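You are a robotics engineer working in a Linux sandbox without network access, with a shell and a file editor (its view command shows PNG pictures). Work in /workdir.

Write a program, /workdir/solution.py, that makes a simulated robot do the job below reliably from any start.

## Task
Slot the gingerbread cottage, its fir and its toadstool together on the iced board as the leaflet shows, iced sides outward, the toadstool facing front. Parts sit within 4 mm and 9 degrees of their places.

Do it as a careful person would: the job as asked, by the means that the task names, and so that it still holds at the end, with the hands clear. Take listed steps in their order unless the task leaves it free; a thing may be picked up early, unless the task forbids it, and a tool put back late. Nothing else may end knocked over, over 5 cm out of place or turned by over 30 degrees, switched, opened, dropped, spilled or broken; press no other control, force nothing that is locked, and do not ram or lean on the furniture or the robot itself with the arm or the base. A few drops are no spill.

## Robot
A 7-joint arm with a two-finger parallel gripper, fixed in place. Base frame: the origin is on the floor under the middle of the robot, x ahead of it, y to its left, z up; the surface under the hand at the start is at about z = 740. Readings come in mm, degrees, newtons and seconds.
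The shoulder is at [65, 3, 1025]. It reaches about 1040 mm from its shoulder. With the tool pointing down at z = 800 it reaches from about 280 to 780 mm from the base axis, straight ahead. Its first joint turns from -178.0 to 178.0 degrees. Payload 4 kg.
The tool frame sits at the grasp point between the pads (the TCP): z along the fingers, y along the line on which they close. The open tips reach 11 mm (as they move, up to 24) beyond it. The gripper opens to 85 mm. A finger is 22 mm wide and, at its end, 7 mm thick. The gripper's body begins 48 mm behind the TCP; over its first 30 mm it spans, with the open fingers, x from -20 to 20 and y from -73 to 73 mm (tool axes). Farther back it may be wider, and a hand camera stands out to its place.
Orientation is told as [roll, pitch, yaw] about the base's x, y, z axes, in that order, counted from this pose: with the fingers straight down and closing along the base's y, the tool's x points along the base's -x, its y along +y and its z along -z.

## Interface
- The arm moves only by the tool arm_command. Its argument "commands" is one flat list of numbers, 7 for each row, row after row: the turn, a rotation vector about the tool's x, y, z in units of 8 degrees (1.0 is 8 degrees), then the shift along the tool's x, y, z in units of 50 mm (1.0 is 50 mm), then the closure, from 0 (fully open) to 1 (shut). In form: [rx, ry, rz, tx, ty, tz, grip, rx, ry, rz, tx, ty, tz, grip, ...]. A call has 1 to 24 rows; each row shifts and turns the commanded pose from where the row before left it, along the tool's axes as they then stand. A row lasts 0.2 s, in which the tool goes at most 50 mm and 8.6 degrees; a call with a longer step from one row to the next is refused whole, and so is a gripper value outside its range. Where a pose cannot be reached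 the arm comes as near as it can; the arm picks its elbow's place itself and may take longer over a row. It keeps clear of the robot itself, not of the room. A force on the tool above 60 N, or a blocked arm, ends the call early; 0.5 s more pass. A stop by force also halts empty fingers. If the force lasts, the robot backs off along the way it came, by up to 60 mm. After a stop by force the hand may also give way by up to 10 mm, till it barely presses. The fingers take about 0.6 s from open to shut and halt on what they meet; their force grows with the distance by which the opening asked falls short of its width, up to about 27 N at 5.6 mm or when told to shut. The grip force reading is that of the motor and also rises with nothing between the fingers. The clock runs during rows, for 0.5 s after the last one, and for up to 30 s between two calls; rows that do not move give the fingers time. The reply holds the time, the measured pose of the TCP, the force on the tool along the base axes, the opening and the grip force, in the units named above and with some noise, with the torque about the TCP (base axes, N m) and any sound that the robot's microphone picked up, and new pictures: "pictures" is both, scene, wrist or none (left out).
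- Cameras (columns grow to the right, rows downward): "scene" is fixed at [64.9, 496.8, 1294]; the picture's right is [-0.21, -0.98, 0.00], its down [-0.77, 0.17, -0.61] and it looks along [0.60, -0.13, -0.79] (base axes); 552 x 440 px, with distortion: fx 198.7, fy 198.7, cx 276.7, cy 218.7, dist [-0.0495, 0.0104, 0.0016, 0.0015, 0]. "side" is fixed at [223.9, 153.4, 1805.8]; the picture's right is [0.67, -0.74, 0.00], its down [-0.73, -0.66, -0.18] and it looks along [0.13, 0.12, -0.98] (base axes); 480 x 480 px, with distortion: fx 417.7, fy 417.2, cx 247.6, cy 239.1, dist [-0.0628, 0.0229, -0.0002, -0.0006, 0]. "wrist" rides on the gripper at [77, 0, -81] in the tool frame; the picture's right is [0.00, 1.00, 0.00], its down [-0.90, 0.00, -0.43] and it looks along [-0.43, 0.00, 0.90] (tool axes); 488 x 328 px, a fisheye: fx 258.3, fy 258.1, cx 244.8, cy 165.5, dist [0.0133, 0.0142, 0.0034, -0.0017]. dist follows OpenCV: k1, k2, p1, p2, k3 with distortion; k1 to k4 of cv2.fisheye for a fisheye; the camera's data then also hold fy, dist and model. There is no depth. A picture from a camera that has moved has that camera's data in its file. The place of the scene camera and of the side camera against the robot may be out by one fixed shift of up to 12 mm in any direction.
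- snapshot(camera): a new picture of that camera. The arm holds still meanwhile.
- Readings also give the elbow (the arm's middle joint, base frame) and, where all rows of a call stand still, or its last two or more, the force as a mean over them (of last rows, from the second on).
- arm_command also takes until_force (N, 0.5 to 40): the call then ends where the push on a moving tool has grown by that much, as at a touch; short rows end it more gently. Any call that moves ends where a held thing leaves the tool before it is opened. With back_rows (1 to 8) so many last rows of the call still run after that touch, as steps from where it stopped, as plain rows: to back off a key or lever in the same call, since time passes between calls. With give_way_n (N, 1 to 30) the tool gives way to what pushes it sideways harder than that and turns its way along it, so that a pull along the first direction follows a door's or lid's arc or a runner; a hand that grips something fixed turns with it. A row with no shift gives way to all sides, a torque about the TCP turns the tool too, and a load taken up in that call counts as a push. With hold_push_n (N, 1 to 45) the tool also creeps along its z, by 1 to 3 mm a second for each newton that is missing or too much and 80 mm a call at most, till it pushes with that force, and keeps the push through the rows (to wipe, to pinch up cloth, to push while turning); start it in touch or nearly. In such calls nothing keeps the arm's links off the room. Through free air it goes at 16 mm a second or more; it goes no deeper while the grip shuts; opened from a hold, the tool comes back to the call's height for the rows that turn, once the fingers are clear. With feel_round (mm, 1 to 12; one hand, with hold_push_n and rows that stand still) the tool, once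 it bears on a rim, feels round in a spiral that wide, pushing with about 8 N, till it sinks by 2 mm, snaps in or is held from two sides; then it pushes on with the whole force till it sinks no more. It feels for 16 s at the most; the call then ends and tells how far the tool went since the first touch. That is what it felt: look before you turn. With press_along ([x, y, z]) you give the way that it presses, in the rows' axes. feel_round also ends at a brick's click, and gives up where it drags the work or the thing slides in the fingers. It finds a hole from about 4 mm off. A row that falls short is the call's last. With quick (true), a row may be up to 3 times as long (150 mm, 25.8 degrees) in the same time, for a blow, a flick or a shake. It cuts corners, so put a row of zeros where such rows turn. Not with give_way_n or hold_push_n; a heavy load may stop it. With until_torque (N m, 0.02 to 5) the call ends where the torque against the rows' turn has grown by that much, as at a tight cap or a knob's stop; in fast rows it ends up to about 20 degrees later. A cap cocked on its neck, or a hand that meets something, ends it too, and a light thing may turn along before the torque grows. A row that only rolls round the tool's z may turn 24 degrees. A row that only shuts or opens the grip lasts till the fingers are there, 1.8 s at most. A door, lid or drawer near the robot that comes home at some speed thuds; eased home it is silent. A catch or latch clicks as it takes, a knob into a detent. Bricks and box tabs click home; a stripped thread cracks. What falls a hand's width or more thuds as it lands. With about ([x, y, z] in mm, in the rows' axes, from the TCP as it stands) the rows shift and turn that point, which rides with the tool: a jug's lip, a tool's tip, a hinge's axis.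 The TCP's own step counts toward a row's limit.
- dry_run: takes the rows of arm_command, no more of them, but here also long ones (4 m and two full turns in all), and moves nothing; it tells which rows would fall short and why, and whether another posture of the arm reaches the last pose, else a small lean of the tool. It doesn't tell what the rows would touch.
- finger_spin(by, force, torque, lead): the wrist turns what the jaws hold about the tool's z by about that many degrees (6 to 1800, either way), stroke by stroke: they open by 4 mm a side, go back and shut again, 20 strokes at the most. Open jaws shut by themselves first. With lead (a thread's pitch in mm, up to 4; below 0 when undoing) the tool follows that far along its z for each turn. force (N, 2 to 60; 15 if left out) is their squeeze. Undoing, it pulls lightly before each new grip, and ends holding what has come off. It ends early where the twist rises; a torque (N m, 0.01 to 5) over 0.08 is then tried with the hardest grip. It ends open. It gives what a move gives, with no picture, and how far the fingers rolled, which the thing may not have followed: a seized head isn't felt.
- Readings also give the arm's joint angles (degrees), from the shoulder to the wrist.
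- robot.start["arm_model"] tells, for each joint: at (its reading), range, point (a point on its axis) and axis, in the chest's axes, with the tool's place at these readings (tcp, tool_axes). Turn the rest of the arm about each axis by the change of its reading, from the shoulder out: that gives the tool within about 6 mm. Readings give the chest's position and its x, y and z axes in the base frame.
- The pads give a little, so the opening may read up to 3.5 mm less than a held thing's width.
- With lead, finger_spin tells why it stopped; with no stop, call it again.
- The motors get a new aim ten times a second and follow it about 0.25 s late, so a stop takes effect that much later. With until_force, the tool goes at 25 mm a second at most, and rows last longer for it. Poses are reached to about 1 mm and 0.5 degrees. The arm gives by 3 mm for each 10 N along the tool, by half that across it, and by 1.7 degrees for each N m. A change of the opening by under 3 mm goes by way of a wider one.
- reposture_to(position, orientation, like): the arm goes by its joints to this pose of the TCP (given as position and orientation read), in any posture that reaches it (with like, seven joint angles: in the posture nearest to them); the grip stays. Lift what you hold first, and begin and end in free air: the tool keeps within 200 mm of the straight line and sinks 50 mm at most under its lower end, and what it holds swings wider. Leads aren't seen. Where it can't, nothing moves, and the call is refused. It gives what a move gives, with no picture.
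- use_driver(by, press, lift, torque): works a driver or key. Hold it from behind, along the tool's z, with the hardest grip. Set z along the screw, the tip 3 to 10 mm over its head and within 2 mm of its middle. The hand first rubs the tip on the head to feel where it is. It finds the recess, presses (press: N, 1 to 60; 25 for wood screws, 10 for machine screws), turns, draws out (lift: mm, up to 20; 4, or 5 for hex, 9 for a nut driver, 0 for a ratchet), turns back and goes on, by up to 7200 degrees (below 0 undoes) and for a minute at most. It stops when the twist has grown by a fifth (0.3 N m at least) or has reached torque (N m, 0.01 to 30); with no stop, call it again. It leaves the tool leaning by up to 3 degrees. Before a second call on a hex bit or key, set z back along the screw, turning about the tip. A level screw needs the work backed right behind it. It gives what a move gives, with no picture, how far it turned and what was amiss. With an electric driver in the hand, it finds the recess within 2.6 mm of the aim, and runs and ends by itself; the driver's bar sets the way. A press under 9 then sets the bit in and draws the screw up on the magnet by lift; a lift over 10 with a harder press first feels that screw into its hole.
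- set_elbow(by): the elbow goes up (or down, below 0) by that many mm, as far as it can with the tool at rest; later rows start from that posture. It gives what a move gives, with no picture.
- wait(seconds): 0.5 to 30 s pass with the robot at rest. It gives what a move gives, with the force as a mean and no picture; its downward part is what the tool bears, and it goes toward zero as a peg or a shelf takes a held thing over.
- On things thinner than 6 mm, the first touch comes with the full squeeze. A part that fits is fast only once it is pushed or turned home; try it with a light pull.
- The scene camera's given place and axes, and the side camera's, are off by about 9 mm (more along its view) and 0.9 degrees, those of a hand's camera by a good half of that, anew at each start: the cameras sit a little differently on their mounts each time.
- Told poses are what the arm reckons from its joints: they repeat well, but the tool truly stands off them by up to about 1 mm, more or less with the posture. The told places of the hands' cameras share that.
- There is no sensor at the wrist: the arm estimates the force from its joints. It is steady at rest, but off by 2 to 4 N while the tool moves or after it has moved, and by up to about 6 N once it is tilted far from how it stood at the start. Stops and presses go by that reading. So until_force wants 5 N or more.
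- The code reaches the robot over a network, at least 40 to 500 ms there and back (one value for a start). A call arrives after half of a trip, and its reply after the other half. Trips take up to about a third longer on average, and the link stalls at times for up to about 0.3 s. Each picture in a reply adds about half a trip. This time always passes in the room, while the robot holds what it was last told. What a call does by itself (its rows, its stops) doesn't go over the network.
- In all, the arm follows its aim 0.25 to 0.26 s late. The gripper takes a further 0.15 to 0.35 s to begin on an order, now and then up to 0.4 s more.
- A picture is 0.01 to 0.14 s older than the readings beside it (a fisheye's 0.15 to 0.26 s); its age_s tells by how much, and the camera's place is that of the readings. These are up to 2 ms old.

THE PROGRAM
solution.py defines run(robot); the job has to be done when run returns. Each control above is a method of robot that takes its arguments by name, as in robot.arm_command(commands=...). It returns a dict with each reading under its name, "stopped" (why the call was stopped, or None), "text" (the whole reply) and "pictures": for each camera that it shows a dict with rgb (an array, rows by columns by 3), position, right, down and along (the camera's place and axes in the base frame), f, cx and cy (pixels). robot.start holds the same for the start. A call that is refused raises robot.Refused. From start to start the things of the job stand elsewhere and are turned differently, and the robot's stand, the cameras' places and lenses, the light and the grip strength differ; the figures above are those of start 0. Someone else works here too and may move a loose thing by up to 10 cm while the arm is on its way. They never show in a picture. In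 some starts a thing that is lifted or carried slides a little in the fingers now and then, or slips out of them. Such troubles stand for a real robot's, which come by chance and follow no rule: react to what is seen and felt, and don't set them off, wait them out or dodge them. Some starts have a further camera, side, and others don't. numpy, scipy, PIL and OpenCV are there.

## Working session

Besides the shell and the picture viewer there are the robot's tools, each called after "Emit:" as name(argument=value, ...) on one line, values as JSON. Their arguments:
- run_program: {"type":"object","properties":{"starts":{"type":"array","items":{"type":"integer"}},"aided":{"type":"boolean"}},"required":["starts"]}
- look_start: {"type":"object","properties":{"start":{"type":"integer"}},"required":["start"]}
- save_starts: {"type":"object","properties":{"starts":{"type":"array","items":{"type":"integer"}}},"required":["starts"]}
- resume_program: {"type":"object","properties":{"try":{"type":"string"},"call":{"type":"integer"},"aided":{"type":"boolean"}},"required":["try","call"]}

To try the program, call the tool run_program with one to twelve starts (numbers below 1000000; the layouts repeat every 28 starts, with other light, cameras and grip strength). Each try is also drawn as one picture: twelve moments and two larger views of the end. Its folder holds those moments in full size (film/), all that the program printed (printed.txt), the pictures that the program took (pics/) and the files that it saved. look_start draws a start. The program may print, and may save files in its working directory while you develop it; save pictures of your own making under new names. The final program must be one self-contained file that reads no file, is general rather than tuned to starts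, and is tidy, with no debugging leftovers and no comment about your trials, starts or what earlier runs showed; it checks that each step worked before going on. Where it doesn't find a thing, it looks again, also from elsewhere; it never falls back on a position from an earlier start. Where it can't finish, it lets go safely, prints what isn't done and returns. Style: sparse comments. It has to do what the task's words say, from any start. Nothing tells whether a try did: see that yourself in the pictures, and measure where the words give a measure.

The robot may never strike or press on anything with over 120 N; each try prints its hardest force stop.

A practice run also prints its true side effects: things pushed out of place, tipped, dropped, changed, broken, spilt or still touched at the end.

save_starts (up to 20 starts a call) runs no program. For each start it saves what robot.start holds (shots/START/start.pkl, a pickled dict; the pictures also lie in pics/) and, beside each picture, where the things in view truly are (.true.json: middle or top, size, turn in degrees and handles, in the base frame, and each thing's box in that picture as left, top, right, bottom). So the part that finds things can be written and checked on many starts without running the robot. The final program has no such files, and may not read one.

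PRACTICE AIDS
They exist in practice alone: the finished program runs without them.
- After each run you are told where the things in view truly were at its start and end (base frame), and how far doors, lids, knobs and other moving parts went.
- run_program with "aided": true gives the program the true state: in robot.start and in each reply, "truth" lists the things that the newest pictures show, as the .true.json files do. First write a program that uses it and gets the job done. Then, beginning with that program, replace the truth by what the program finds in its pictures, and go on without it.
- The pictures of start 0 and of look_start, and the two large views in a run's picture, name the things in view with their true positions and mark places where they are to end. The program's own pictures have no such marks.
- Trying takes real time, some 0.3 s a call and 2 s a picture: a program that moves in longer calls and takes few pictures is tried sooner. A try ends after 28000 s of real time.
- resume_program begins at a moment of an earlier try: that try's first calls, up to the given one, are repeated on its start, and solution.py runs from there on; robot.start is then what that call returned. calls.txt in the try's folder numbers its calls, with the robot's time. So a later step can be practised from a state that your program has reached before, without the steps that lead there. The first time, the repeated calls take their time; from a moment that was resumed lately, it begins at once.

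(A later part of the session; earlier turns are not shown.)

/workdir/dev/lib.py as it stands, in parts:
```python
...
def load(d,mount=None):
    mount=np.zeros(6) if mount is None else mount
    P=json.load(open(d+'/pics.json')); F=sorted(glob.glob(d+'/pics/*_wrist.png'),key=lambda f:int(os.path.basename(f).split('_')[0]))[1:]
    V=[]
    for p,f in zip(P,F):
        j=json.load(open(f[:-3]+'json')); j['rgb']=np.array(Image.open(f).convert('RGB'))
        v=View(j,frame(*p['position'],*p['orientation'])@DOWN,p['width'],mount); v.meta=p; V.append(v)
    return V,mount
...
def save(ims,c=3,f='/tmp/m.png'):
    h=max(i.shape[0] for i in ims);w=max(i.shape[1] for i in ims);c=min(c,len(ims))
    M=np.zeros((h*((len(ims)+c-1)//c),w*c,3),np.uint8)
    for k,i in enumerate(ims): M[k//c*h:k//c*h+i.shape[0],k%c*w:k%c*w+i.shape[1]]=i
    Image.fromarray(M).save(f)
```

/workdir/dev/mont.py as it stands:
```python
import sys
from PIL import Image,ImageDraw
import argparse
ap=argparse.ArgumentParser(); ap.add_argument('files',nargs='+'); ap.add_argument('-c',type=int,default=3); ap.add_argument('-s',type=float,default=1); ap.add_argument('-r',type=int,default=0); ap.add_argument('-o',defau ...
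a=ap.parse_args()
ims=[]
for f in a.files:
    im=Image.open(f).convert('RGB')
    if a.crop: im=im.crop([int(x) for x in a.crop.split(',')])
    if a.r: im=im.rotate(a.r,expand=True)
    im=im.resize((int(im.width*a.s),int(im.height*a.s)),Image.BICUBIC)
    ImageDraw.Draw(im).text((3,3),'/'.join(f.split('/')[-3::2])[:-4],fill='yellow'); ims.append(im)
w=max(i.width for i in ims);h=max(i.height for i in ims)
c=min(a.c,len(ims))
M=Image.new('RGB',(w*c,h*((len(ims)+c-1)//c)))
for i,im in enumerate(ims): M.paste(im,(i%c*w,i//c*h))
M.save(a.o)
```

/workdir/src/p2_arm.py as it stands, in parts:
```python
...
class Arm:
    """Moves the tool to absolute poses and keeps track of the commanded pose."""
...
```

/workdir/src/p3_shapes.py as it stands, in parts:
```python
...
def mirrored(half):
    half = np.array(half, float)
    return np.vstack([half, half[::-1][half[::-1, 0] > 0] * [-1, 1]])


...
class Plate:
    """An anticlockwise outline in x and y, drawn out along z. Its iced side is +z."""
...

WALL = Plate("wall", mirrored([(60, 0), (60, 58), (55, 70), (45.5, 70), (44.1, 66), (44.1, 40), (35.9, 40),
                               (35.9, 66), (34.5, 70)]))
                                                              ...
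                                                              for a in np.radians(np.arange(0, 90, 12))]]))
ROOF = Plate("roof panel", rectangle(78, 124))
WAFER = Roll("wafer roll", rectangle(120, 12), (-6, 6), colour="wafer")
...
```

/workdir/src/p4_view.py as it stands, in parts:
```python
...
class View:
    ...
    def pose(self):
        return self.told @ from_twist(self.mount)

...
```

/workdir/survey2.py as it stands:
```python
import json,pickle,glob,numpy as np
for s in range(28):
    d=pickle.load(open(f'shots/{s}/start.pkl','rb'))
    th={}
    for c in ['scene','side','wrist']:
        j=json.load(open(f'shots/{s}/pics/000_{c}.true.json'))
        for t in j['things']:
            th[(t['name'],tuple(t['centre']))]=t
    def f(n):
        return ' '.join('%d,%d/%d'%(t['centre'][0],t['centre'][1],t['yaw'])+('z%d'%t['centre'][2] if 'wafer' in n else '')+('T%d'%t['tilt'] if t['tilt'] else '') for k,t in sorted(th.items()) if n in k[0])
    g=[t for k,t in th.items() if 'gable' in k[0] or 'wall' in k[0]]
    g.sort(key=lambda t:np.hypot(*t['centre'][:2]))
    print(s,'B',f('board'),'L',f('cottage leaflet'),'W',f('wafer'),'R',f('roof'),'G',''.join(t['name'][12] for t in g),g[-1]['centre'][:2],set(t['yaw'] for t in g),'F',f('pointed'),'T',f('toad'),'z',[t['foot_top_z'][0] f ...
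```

```bash
cd /workdir && python survey2.py 2>&1 | head -70; ls runs/011_start29; cat runs/011_start29/truth.json | head -c 3500; python dev/mont.py runs/011_start29/pics/*_wrist.png -c 4 -s 0.9 -r 180
```

```text
0 B 338,379/125 L  W 560,80/67z746 R 448,199/-36 569,288/-41 G wwgg [152.0, 551.0] {-37.0} F 769,145/-61 T 682,96/-61 z [740.0]
1 B 363,440/-155 L 565,615/-45 W 423,433/-156z762 R 466,212/-63 576,331/-66 G wwgg [128.0, 652.0] {-21.0} F 738,276/-30 T 688,189/-30 z [740.0]
2 B 298,551/123 L  W 468,107/0z746 R 363,284/46 455,356/65 G wwgg [159.0, 773.0] {-49.0} F 622,299/-55 T 541,241/-55 z [740.0]
3 B 384,381/120 L 534,617/-50 W 452,290/-133z762 R 504,166/-22 625,292/-23 G wwgg [196.0, 593.0] {-26.0} F 772,268/-39 T 709,190/-39 z [740.0]
4 B 436,479/-33 L  W 439,220/7z746 R 342,323/-137 607,295/-90 G wwgg [310.0, 713.0] {-34.0} F 728,224/-14 T 703,127/-14 z [740.0]
5 B 254,455/40 L 461,606/-44 W 535,76/-120z746 R 311,264/-24 454,342/37 G wwgg [129.0, 700.0] {-13.0} F 595,235/-45 T 525,164/-45 z [740.0]
6 B 503,140/86 L 736,210/-90 W 477,-85/-167z746 R 329,36/15 622,-171/18 G wwgg [524.0, 487.0] {-89.0} F 522,-187/-101 T 423,-169/-101 z [740.0]
7 B 592,163/95 L 817,165/-85 W 612,-220/-81z746 R 429,142/-4 602,-80/-71 G wwgg [655.0, 468.0] {-74.0} F 577,-191/-78 T 479,-212/-78 z [740.0]
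8 B 261,377/-44 L 444,635/-46 W 528,39/174z746T9 R 364,187/-41 591,346/129 G wwgg [120.0, 585.0] {-36.0} F 675,218/-56 T 592,162/-56 z [740.0]
9 B 242,418/-61 L 408,668/-48 W 445,67/-179z746 R 391,215/-77 542,381/-62 G wwgg [162.0, 710.0] {-45.0} F 647,200/-59 T 561,149/-59 z [740.0]
10 B 247,530/-146 L  W 441,129/-50z746 R 343,342/8 472,437/129 G wwgg [206.0, 774.0] {-45.0} F 669,329/-76 T 572,304/-76 z [740.0]
11 B 350,461/-167 L  W 343,296/-149z746 R 464,264/110 562,387/-39 G wwgg [190.0, 668.0] {-37.0} F 695,242/-49 T 619,177/-49 z [740.0]
12 B 409,425/60 L  W 784,276/172z746 R 521,249/-41 609,361/-45 G wwgg [252.0, 745.0] {-15.0} F 726,222/-35 T 669,140/-35 z [740.0]
13 B 324,489/-132 L 570,674/-44 W 437,372/3z746 R 476,229/45 581,408/-151 G wwgg [175.0, 655.0] {-46.0} F 669,183/-47 T 595,115/-47 z [740.0]
14 B 314,413/71 L 513,598/-45 W 606,70/41z746 R 400,198/-16 514,295/-150 G wwgg [192.0, 687.0] {-20.0} F 628,192/-47 T 555,124/-47 z [740.0]
15 B 482,259/-175 L  W 416,172/79z762 R 401,21/-77 560,3/-9 G wwgg [547.0, 451.0] {-119.0} F 524,-174/-111 T 431,-138/-111 z [740.0]
16 B 276,481/-125 L  W 477,83/84z746T144 R 374,305/151 560,420/-45 G wwgg [162.0, 693.0] {-52.0} F 624,258/-29 T 575,171/-29 z [740.0]
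17 B 288,412/18 L 496,605/-46 W 667,91/2z746 R 374,163/-65 469,270/-152 G wwgg [150.0, 694.0] {-10.0} F 683,271/-29 T 635,184/-29 z [740.0]
18 B 323,361/50 L 549,511/-41 W 561,-26/-70z746 R 406,146/-34 729,261/44 G wwgg [246.0, 669.0] {-53.0} F 666,164/-45 T 595,93/-45 z [740.0]
19 B 361,328/-140 L  W 523,7/52z756T10 R 407,134/-43 545,221/7 G wwgg [162.0, 589.0] {-45.0} F 682,166/-46 T 610,96/-46 z [740.0]
20 B 235,459/30 L 478,633/-45 W 442,425/40z746 R 343,250/-137 499,295/-64 G wwgg [114.0, 681.0] {-49.0} F 645,276/-31 T 594,191/-31 z [740.0]
21 B 300,430/131 L  W 372,494/-127z760T13 R 453,166/-48 714,367/-169 G wwgg [150.0, 640.0] {-48.0} F 654,163/-40 T 591,86/-40 z [740.0]
22 B 373,500/-117 L  W 491,465/49z746 R 446,255/-164 560,357/-65 G wwgg [221.0, 761.0] {-26.0} F 708,332/-43 T 640,258/-43 z [740.0]
23 B 354,493/48 L  W 735,296/129z746 R 486,307/-42 600,410/-129 G wwgg [265.0, 740.0] {-14.0} F 657,204/-59 T 571,152/-59 z [740.0]
24 B 191,483/12 L  W 244,379/-1z746 R 309,242/54 492,454/-95 G wwgg [98.0, 718.0] {-67.0} F 476,244/-43 T 407,171/-43 z [740.0]
25 B 558,122/-143 L 829,103/-90 W 505,-356/141z746T169 R 493,-161/-2 625,-107/-112 G wwgg [675.0, 392.0] {-94.0} F 714,-297/-96 T 615,-288/-96 z [740.0]
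26 B 305,484/-104 L 513,669/-45 W 442,406/-139z746T75 R 439,234/-150 514,388/-64 G wwgg [200.0, 759.0] {-49.0} F 670,236/-51 T 592,173/-51 z [740.0]
27 B 312,426/-38 L  W 399,392/39z762 R 404,195/22 567,320/-43 G wwgg [97.0, 626.0] {-16.0} F 745,221/-79 T 647,202/-79 z [740.0]
calls.log
calls.txt
film
film.png
mount.npy
out.txt
pics
pics.json
printed.txt
solution.py
truth.json
[{"name": "iced cottage board", "centre": [363.0, 440.0, 748.0], "size": [260.0, 170.0, 16.0], "yaw": -155.0, "tilt": 0, "foot_top_z": [740.0, 756.0]}, {"name": "gingerbread wall", "centre": [74.0, 512.0, 785.0], "size": [120.0, 7.0, 70.0], "yaw": -21.0, "tilt": 0, "foot_top_z": [750.0, 820.0]}, {"name": "gingerbread gable", "centre": [110.0, 605.0, 799.0], "size": [145.0, 7.0, 99.0], "yaw": -21.0, "tilt": 0, "foot_top_z": [750.0, 849.0]}, {"name": "gingerbread roof panel", "centre": [466.0, 212.0, 751.0], "size": [78.0, 124.0, 23.0], "yaw": -63.0, "tilt": 0, "foot_top_z": [740.0, 763.0]}, {"name": "gingerbread wall", "centre": [92.0, 559.0, 785.0], "size": [120.0, 7.0, 70.0], "yaw": -21.0, "tilt": 0, "foot_top_z": [750.0, 820.0]}, {"name": "gingerbread gable", "centre": [128.0, 652.0, 799.0], "size": [145.0, 7.0, 99.0], "yaw": -21.0, "tilt": 0, "foot_top_z": [750.0, 849.0]}, {"name": "gingerbread roof panel", "centre": [576.0, 331.0, 751.0], "size": [78.0, 124.0, 23.0], "yaw": -66.0, "tilt": 0, "foot_top_z": [740.0, 763.0]}, {"name": "wafer roll", "centre": [423.0, 433.0, 762.0], "size": [120.0, 12.0, 12.0], "yaw": -156.0, "tilt": 0, "foot_top_z": [756.0, 768.0]}, {"name": "toadstool biscuit", "centre": [688.0, 189.0, 779.0], "size": [52.0, 7.0, 58.0], "yaw": -30.0, "tilt": 0, "foot_top_z": [750.0, 808.0]}, {"name": "short fir biscuit", "centre": [713.0, 233.0, 787.0], "size": [68.0, 7.0, 74.0], "yaw":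 -30.0, "tilt": 0, "foot_top_z": [750.0, 824.0]}, {"name": "pointed fir biscuit", "centre": [738.0, 276.0, 795.0], "size": [68.0, 7.0, 90.0], "yaw": -30.0, "tilt": 0, "foot_top_z": [750.0, 840.0]}, {"name": "upper fountain column", "centre": [719.0, -66.0, 779.0], "size": [43.0, 43.0, 79.0], "yaw": -45.0, "tilt": 0, "foot_top_z": [740.0, 819.0]}, {"name": "long biscuit rack", "centre": [101.0, 582.0, 750.0], "size": [100.0, 186.0, 20.0], "yaw": -21.0, "tilt": 0, "foot_top_z": [740.0, 760.0]}, {"name": "cottage leaflet", "centre": [565.0, 615.0, 873.0], "size": [420.0, 193.0, 265.0], "yaw": -45.0, "tilt": 0, "foot_top_z": [740.0, 1005.0]}, {"name": "short biscuit rack", "centre": [700.0, 211.0, 750.0], "size": [70.0, 186.0, 20.0], "yaw": -30.0, "tilt": 0, "foot_top_z": [740.0, 760.0]}, {"name": "lower fountain column", "centre": [769.0, -136.0, 787.0], "size": [43.0, 43.0, 95.0], "yaw": -45.0, "tilt": 0, "foot_top_z": [740.0, 835.0]}, {"name": "fountain auger", "centre": [843.0, -197.0, 827.0], "size": [23.0, 23.0, 146.0], "yaw": -45.0, "tilt": 0, "foot_top_z": [754.0, 900.0]}, {"name": "fountain basin", "centre": [910.0, -30.0, 760.0], "size": [175.0, 175.0, 40.0], "yaw": -45.0, "tilt": 0, "foot_top_z": [740.0, 780.0]}]
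```

View /tmp/m.png

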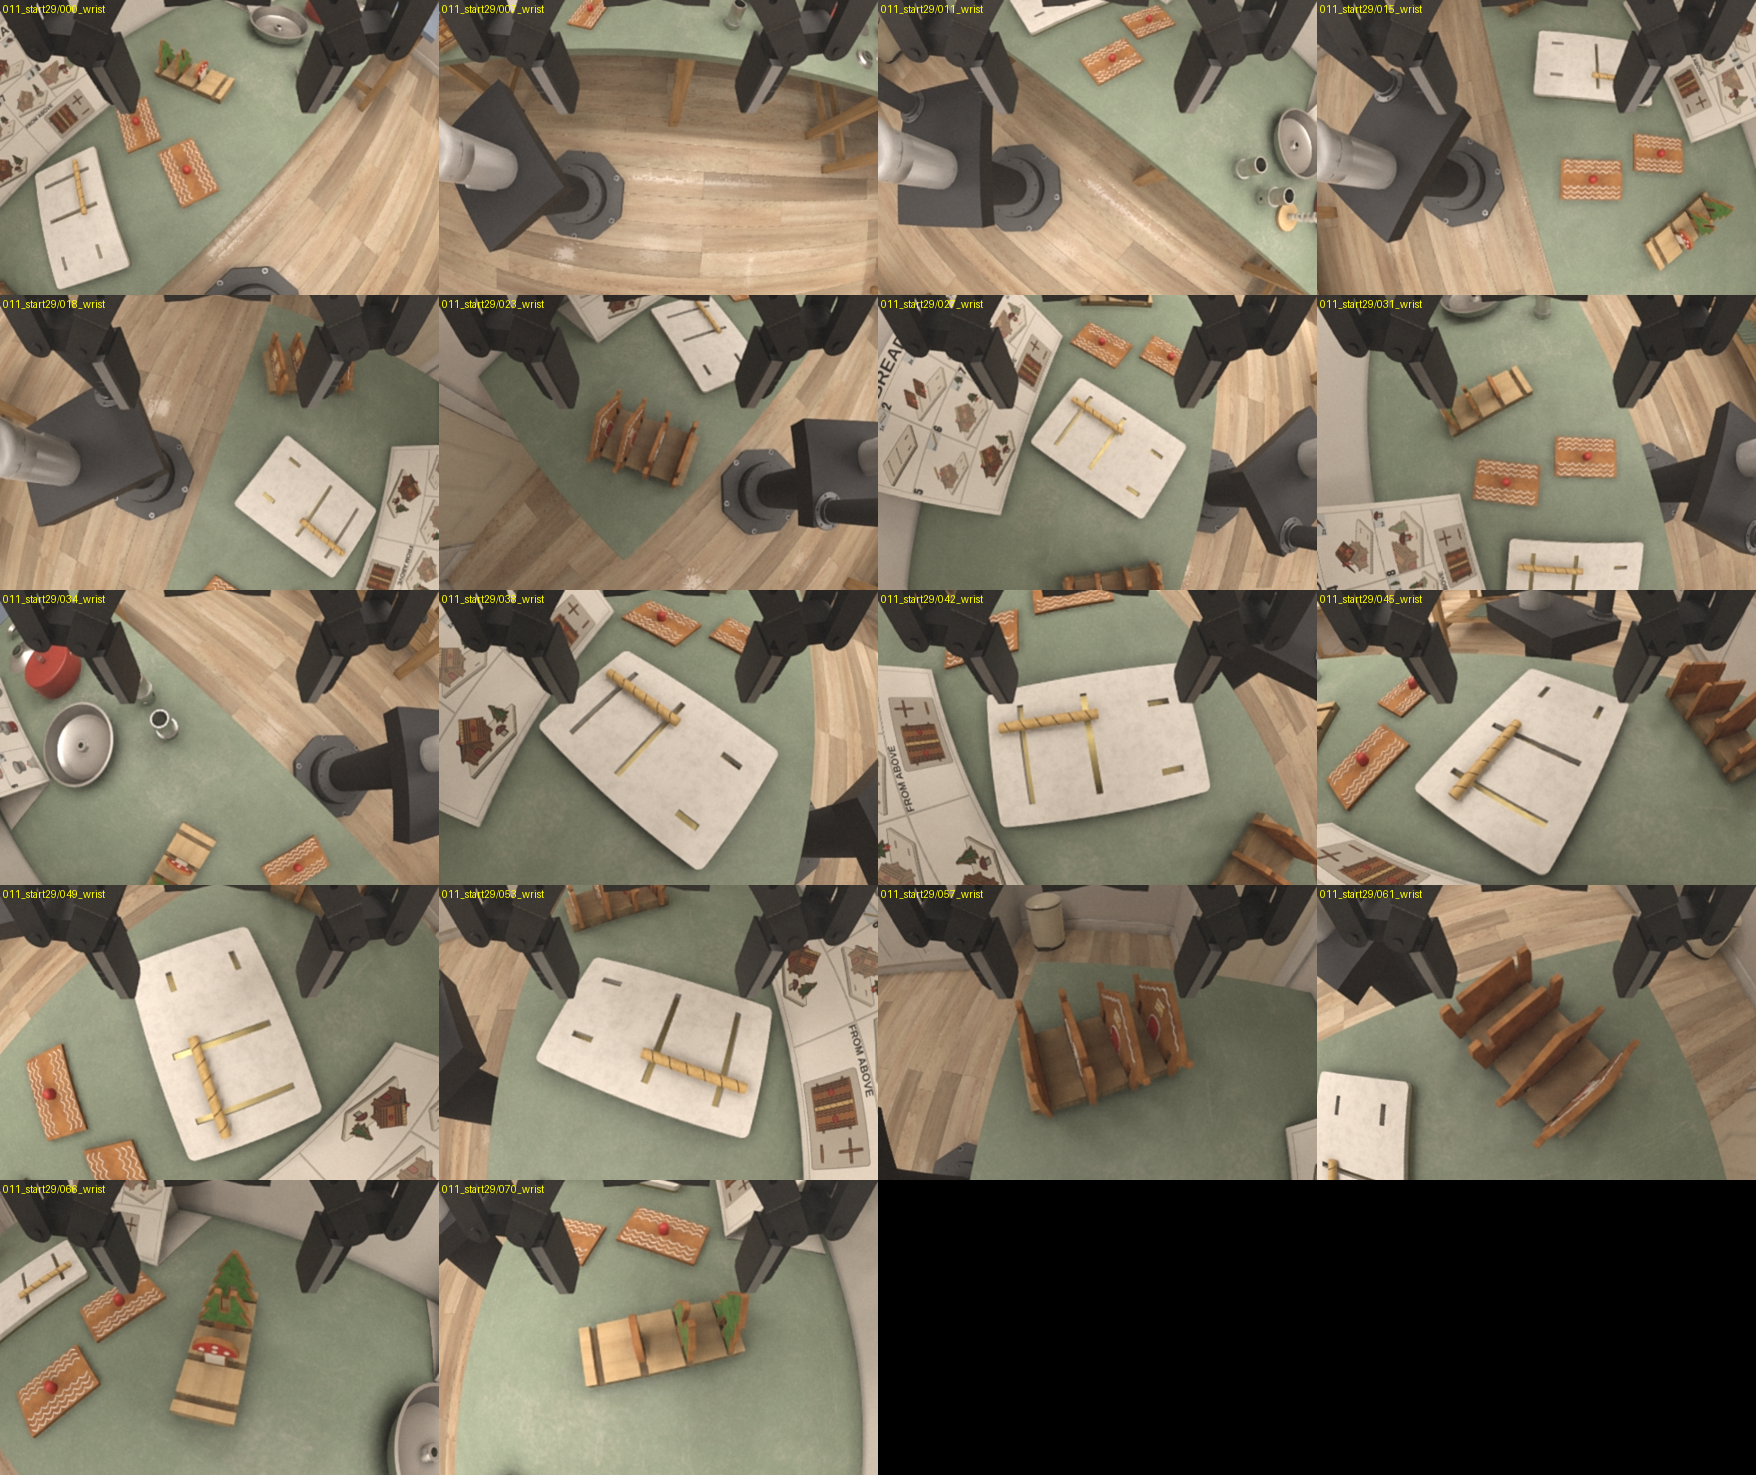

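```bash
cd /workdir && export OMP_NUM_THREADS=1 && python - <<'E'
import re
s=open('src/p3_shapes.py').read()
a=s.index('WALL = Plate'); b=s.index('ROOF = Plate')
s=s[:a]+'''WALL = Plate("wall", mirrored([(60, 0), (60, 57.5), (56, 70), (45.3, 70), (44.4, 67), (44.4, 39.3), (35.6, 39.3),
                               (35.6, 67), (34.7, 70)]))
GABLE = Plate("gable", mirrored([(35.6, 0), (35.6, 32), (44.4, 32), (44.4, 0), (57.5, 0), (57.5, 30), (62.7, 39.6),
                                 (72.2, 50.5), (67.1, 54), (60.8, 47.9), (0, 99)]))
SHORT_FIR = Plate("short fir", mirrored([(13, 0), (13, 22.4), (34, 22.4), (16, 47), (27.4, 46.4), (11.4, 74),
                                         (5.2, 74), (4.4, 70), (4.4, 43)]), colour="fir")
POINTED_FIR = Plate("pointed fir", mirrored([(4.4, 36), (4.4, 0), (13, 0), (13, 12.2), (34, 12.2), (16, 37), (27.5, 36.5),
                                             (10.6, 59.3), (20.4, 58.6), (2, 90)]), colour="fir")
TOADSTOOL = Plate("toadstool", mirrored([(13, 0), (13, 34.7), *[(26 * np.cos(a), 34.7 + 23.5 * np.sin(a))
                                                                for a in np.radians(np.arange(0, 90, 12))]]))
'''+s[b:]
open('src/p3_shapes.py','w').write(s)
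E
cd dev && python - <<'E'
from lib import *
class R: pass
for i in range(28):
    r=R(); r.start=pickle.load(open(f'../shots/{i}/start.pkl','rb')); a=Arm(r)
    P=r.start['pictures']
    print(i,a.shoulder,round(a.upper,1),round(a.fore,1),round(a.hand,1),a.pose[:3,3],np.array(P['scene']['position']),np.array(P['scene']['along']),round(P['scene']['f']),'side' in P, (inv(a.pose)@np.r_[P['wrist']['position'],1])[:3], round(P['wrist']['f']))
E
python mont.py ../shots/{0,2,4,6,8,10,12,14,16,18,20,22}/pics/*scene.png -c 4 -s 0.8
```

```text
0 [  59.9    0.  1024.7] 420.8 314.5 309.5 [ 440.9  -24.9 1047. ] [  64.9  496.8 1294. ] [ 0.6  -0.13 -0.79] 199 True [ 76.25  -1.45 -81.54] 258
1 [  60.     0.  1024.9] 420.8 314.5 309.5 [ 282.8  362.7 1028.5] [ 223.7  643.  1450.1] [ 0.15 -0.28 -0.95] 299 True [ 75.9    0.67 -81.7 ] 258
2 [  59.9    0.  1024.8] 420.8 314.5 309.5 [ 23.4 423.4 985.2] [  54.6  501.4 1449.2] [ 0.18  0.06 -0.98] 241 True [ 75.8  -0.9 -81.7] 258
3 [  60.2    0.  1024.6] 420.8 314.4 309.5 [ 445.1  311.8 1054.1] [ 398.2  636.2 1293. ] [-0.07 -0.56 -0.83] 255 True [ 77.4   1.7 -81.8] 258
4 [  60.     0.  1024.9] 420.8 314.4 309.5 [ 482.9  173.5 1004.6] [ 231.5  500.3 1291.5] [ 0.46  0.01 -0.89] 234 True [ 76.7    1.73 -81.5 ] 258
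5 [  60.1   -0.1 1024.6] 420.7 314.4 309.5 [ 280.5  323.2 1054.2] [ 392.3  637.8 1293.4] [-0.31 -0.49 -0.81] 265 True [ 78.1  -0.6 -81.8] 258
6 [  60.     0.2 1024.7] 420.9 314.4 309.5 [ 499.    23.  1007.8] [ 225.  -629.2 1301. ] [ 0.2   0.84 -0.51] 234 True [ 78.26   0.14 -81.54] 258
7 [  60.1   -0.1 1024.7] 420.8 314.4 309.5 [445.1 239.8 979.1] [  61.9  633.5 1299.3] [ 0.48 -0.66 -0.57] 250 True [ 76.1    1.13 -81.3 ] 258
8 [  60.     0.1 1024.8] 420.8 314.4 309.5 [ 332.5  339.3 1037.4] [ 394.   489.3 1292.1] [-0.25 -0.43 -0.87] 232 True [ 78.1    0.46 -81.5 ] 258
9 [  59.9    0.  1024.8] 420.7 314.4 309.5 [ 291.5  355.7 1030. ] [ 394.5  492.3 1290.6] [-0.22 -0.31 -0.92] 296 True [ 77.2   1.5 -81.6] 258
10 [  59.9    0.2 1024.8] 420.8 314.4 309.5 [ 442.8   99.6 1088.7] [ 393.7  639.1 1452.1] [-0.25 -0.44 -0.86] 255 True [ 76.3   -0.47 -81.6 ] 258
11 [  60.    -0.1 1024.7] 420.7 314.5 309.5 [ 333.1  316.3 1085.2] [ 404.3  643.6 1450. ] [ 0.17 -0.26 -0.95] 241 True [ 77.9  -0.1 -81.5] 258
12 [  60.1    0.  1024.8] 420.7 314.4 309.5 [ 412.8  157.3 1052.8] [  61.5  496.6 1451.8] [ 0.46 -0.14 -0.88] 261 True [ 76.    -1.13 -81.4 ] 258
13 [  59.9   -0.1 1024.8] 420.7 314.5 309.5 [260.3 389.8 998.2] [ 396.2  640.  1291.1] [-0.16 -0.4  -0.9 ] 279 True [ 78.1  -1.  -81.6] 258
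14 [  60.1    0.  1024.7] 420.8 314.5 309.5 [ 485.2  243.9 1012.6] [ 395.3  640.  1291.4] [-0.19 -0.4  -0.89] 241 True [ 76.6   -1.17 -81.7 ] 258
15 [  59.9    0.  1024.7] 420.7 314.5 309.5 [ 511.  -184.3  992. ] [ 230.7  488.7 1294.3] [ 0.43 -0.46 -0.78] 246 True [ 77.04  -1.27 -81.67] 258
16 [  60.1    0.  1024.8] 420.8 314.5 309.5 [ 472.2   46.3 1069.9] [  53.9  637.9 1452.3] [ 0.16 -0.49 -0.86] 226 True [ 78.3  -0.6 -81.6] 258
17 [  59.9   -0.1 1024.8] 420.8 314.4 309.5 [ 453.7  298.9 1039.8] [  65.8  649.5 1294.4] [ 0.64 -0.02 -0.77] 226 True [ 77.6  -0.9 -81.4] 258
18 [  60.    0. 1025.] 420.8 314.5 309.5 [ 392.2  317.7 1037.7] [  63.1  644.  1293.4] [ 0.53 -0.24 -0.81] 240 True [ 75.66   0.34 -81.83] 258
19 [  59.9   -0.2 1024.7] 420.8 314.4 309.5 [ 426.1  173.  1078.9] [  63.1  644.6 1453.2] [ 0.53 -0.22 -0.82] 262 True [ 76.26  -1.   -81.53] 258
20 [  59.9    0.  1024.7] 420.7 314.4 309.5 [314.  335.6 991.8] [ 225.7  648.2 1289.4] [ 0.23 -0.07 -0.97] 209 True [ 77.9  -1.5 -81.7] 258
21 [  60.1    0.  1024.9] 420.8 314.4 309.5 [  73.1  454.3 1022.5] [ 396.9  643.9 1449.7] [-0.12 -0.25 -0.96] 296 True [ 77.7   -0.74 -81.7 ] 258
22 [  60.1    0.1 1024.7] 420.8 314.5 309.5 [453.2 186.5 984.8] [ 227.3  497.1 1290. ] [ 0.29 -0.12 -0.95] 203 True [ 75.7  -0.9 -81.8] 258
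23 [  60.    -0.1 1024.8] 420.8 314.5 309.5 [ 449.3   97.7 1089.1] [  63.7  497.5 1453. ] [ 0.55 -0.1  -0.83] 273 True [ 75.9   0.  -81.4] 258
24 [  60.1    0.  1024.6] 420.8 314.5 309.5 [ 144.   397.5 1066.2] [ 390.7  643.4 1451.6] [-0.37 -0.27 -0.89] 258 True [ 76.    0.4 -81.5] 258
25 [  59.8    0.1 1025. ] 420.8 314.5 309.5 [ 459.    35.8 1043.5] [ 404.6  485.  1294.4] [ 0.19 -0.61 -0.77] 263 True [ 75.56  -0.46 -81.63] 258
26 [  60.1    0.1 1024.8] 420.7 314.4 309.5 [243.5 403.8 986.2] [ 400.6  646.5 1449. ] [ 0.02 -0.14 -0.99] 264 True [ 77.8   -1.21 -81.9 ] 258
27 [  59.8    0.1 1024.9] 420.8 314.4 309.5 [ 540.2   56.9 1017.8] [ 397.7  637.3 1452.4] [-0.09 -0.51 -0.85] 294 True [ 76.8   0.9 -81.8] 258
```

View /tmp/m.png

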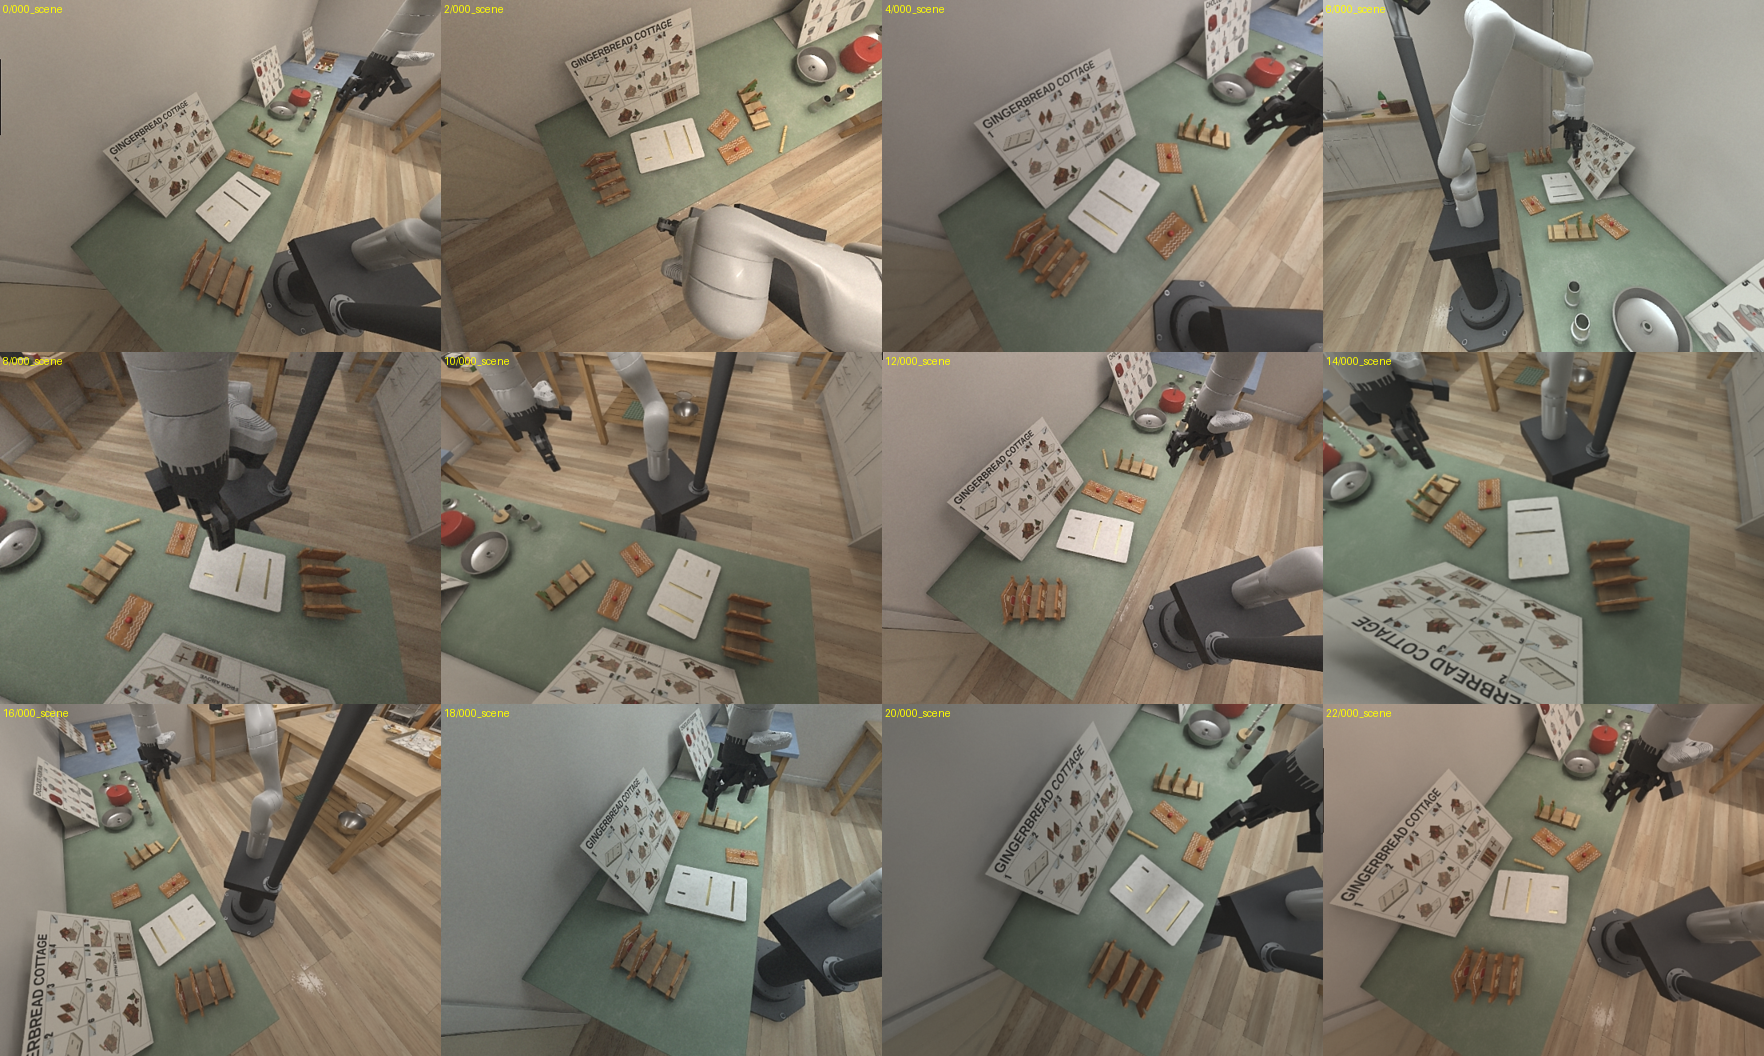

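```bash
cd /workdir/dev && export OMP_NUM_THREADS=1 && cat > t4.py <<'E'
from lib import *
def tint(rgb):
    l=np.log(cv2.GaussianBlur(rgb.astype(np.float32),(0,0),0.8)+4)
    return l[...,:2]-l[...,1:]
ims=[]
for d in sorted(glob.glob('../runs/011*')):
    V,m=load(d)
    t=np.vstack([tint(v.rgb)[v.clear>0][::7] for v in V[:8]])
    g=t[:,1]-t[:,0]; c=np.median(t[g>np.percentile(g,85)],0)
    for _ in range(8): c=t[norm(t-c,axis=1)<0.05].mean(0)
    print(d,c)
    for k in (3,6,13,15):
        x=tint(V[k].rgb)-c+[-.1,.09]
        im=np.clip(128*np.exp(2.0*np.dstack([x[...,0],0*x[...,0],-x[...,1]])),0,255).astype(np.uint8)*V[k].clear[...,None]
        ims.append(cv2.resize(im[::-1,::-1],None,fx=.85,fy=.85,interpolation=cv2.INTER_AREA))
save(ims[:24],4)
E
python t4.py
```

```text
../runs/011_start29 [-0.02  0.18]
../runs/011_start35 [-0.1   0.12]
../runs/011_start36 [-0.07  0.12]
../runs/011_start40 [-0.06  0.15]
../runs/011_start43 [-0.04  0.18]
../runs/011_start47 [-0.09  0.13]
../runs/011_start49 [-0.    0.16]
../runs/011_start53 [-0.01  0.18]
```

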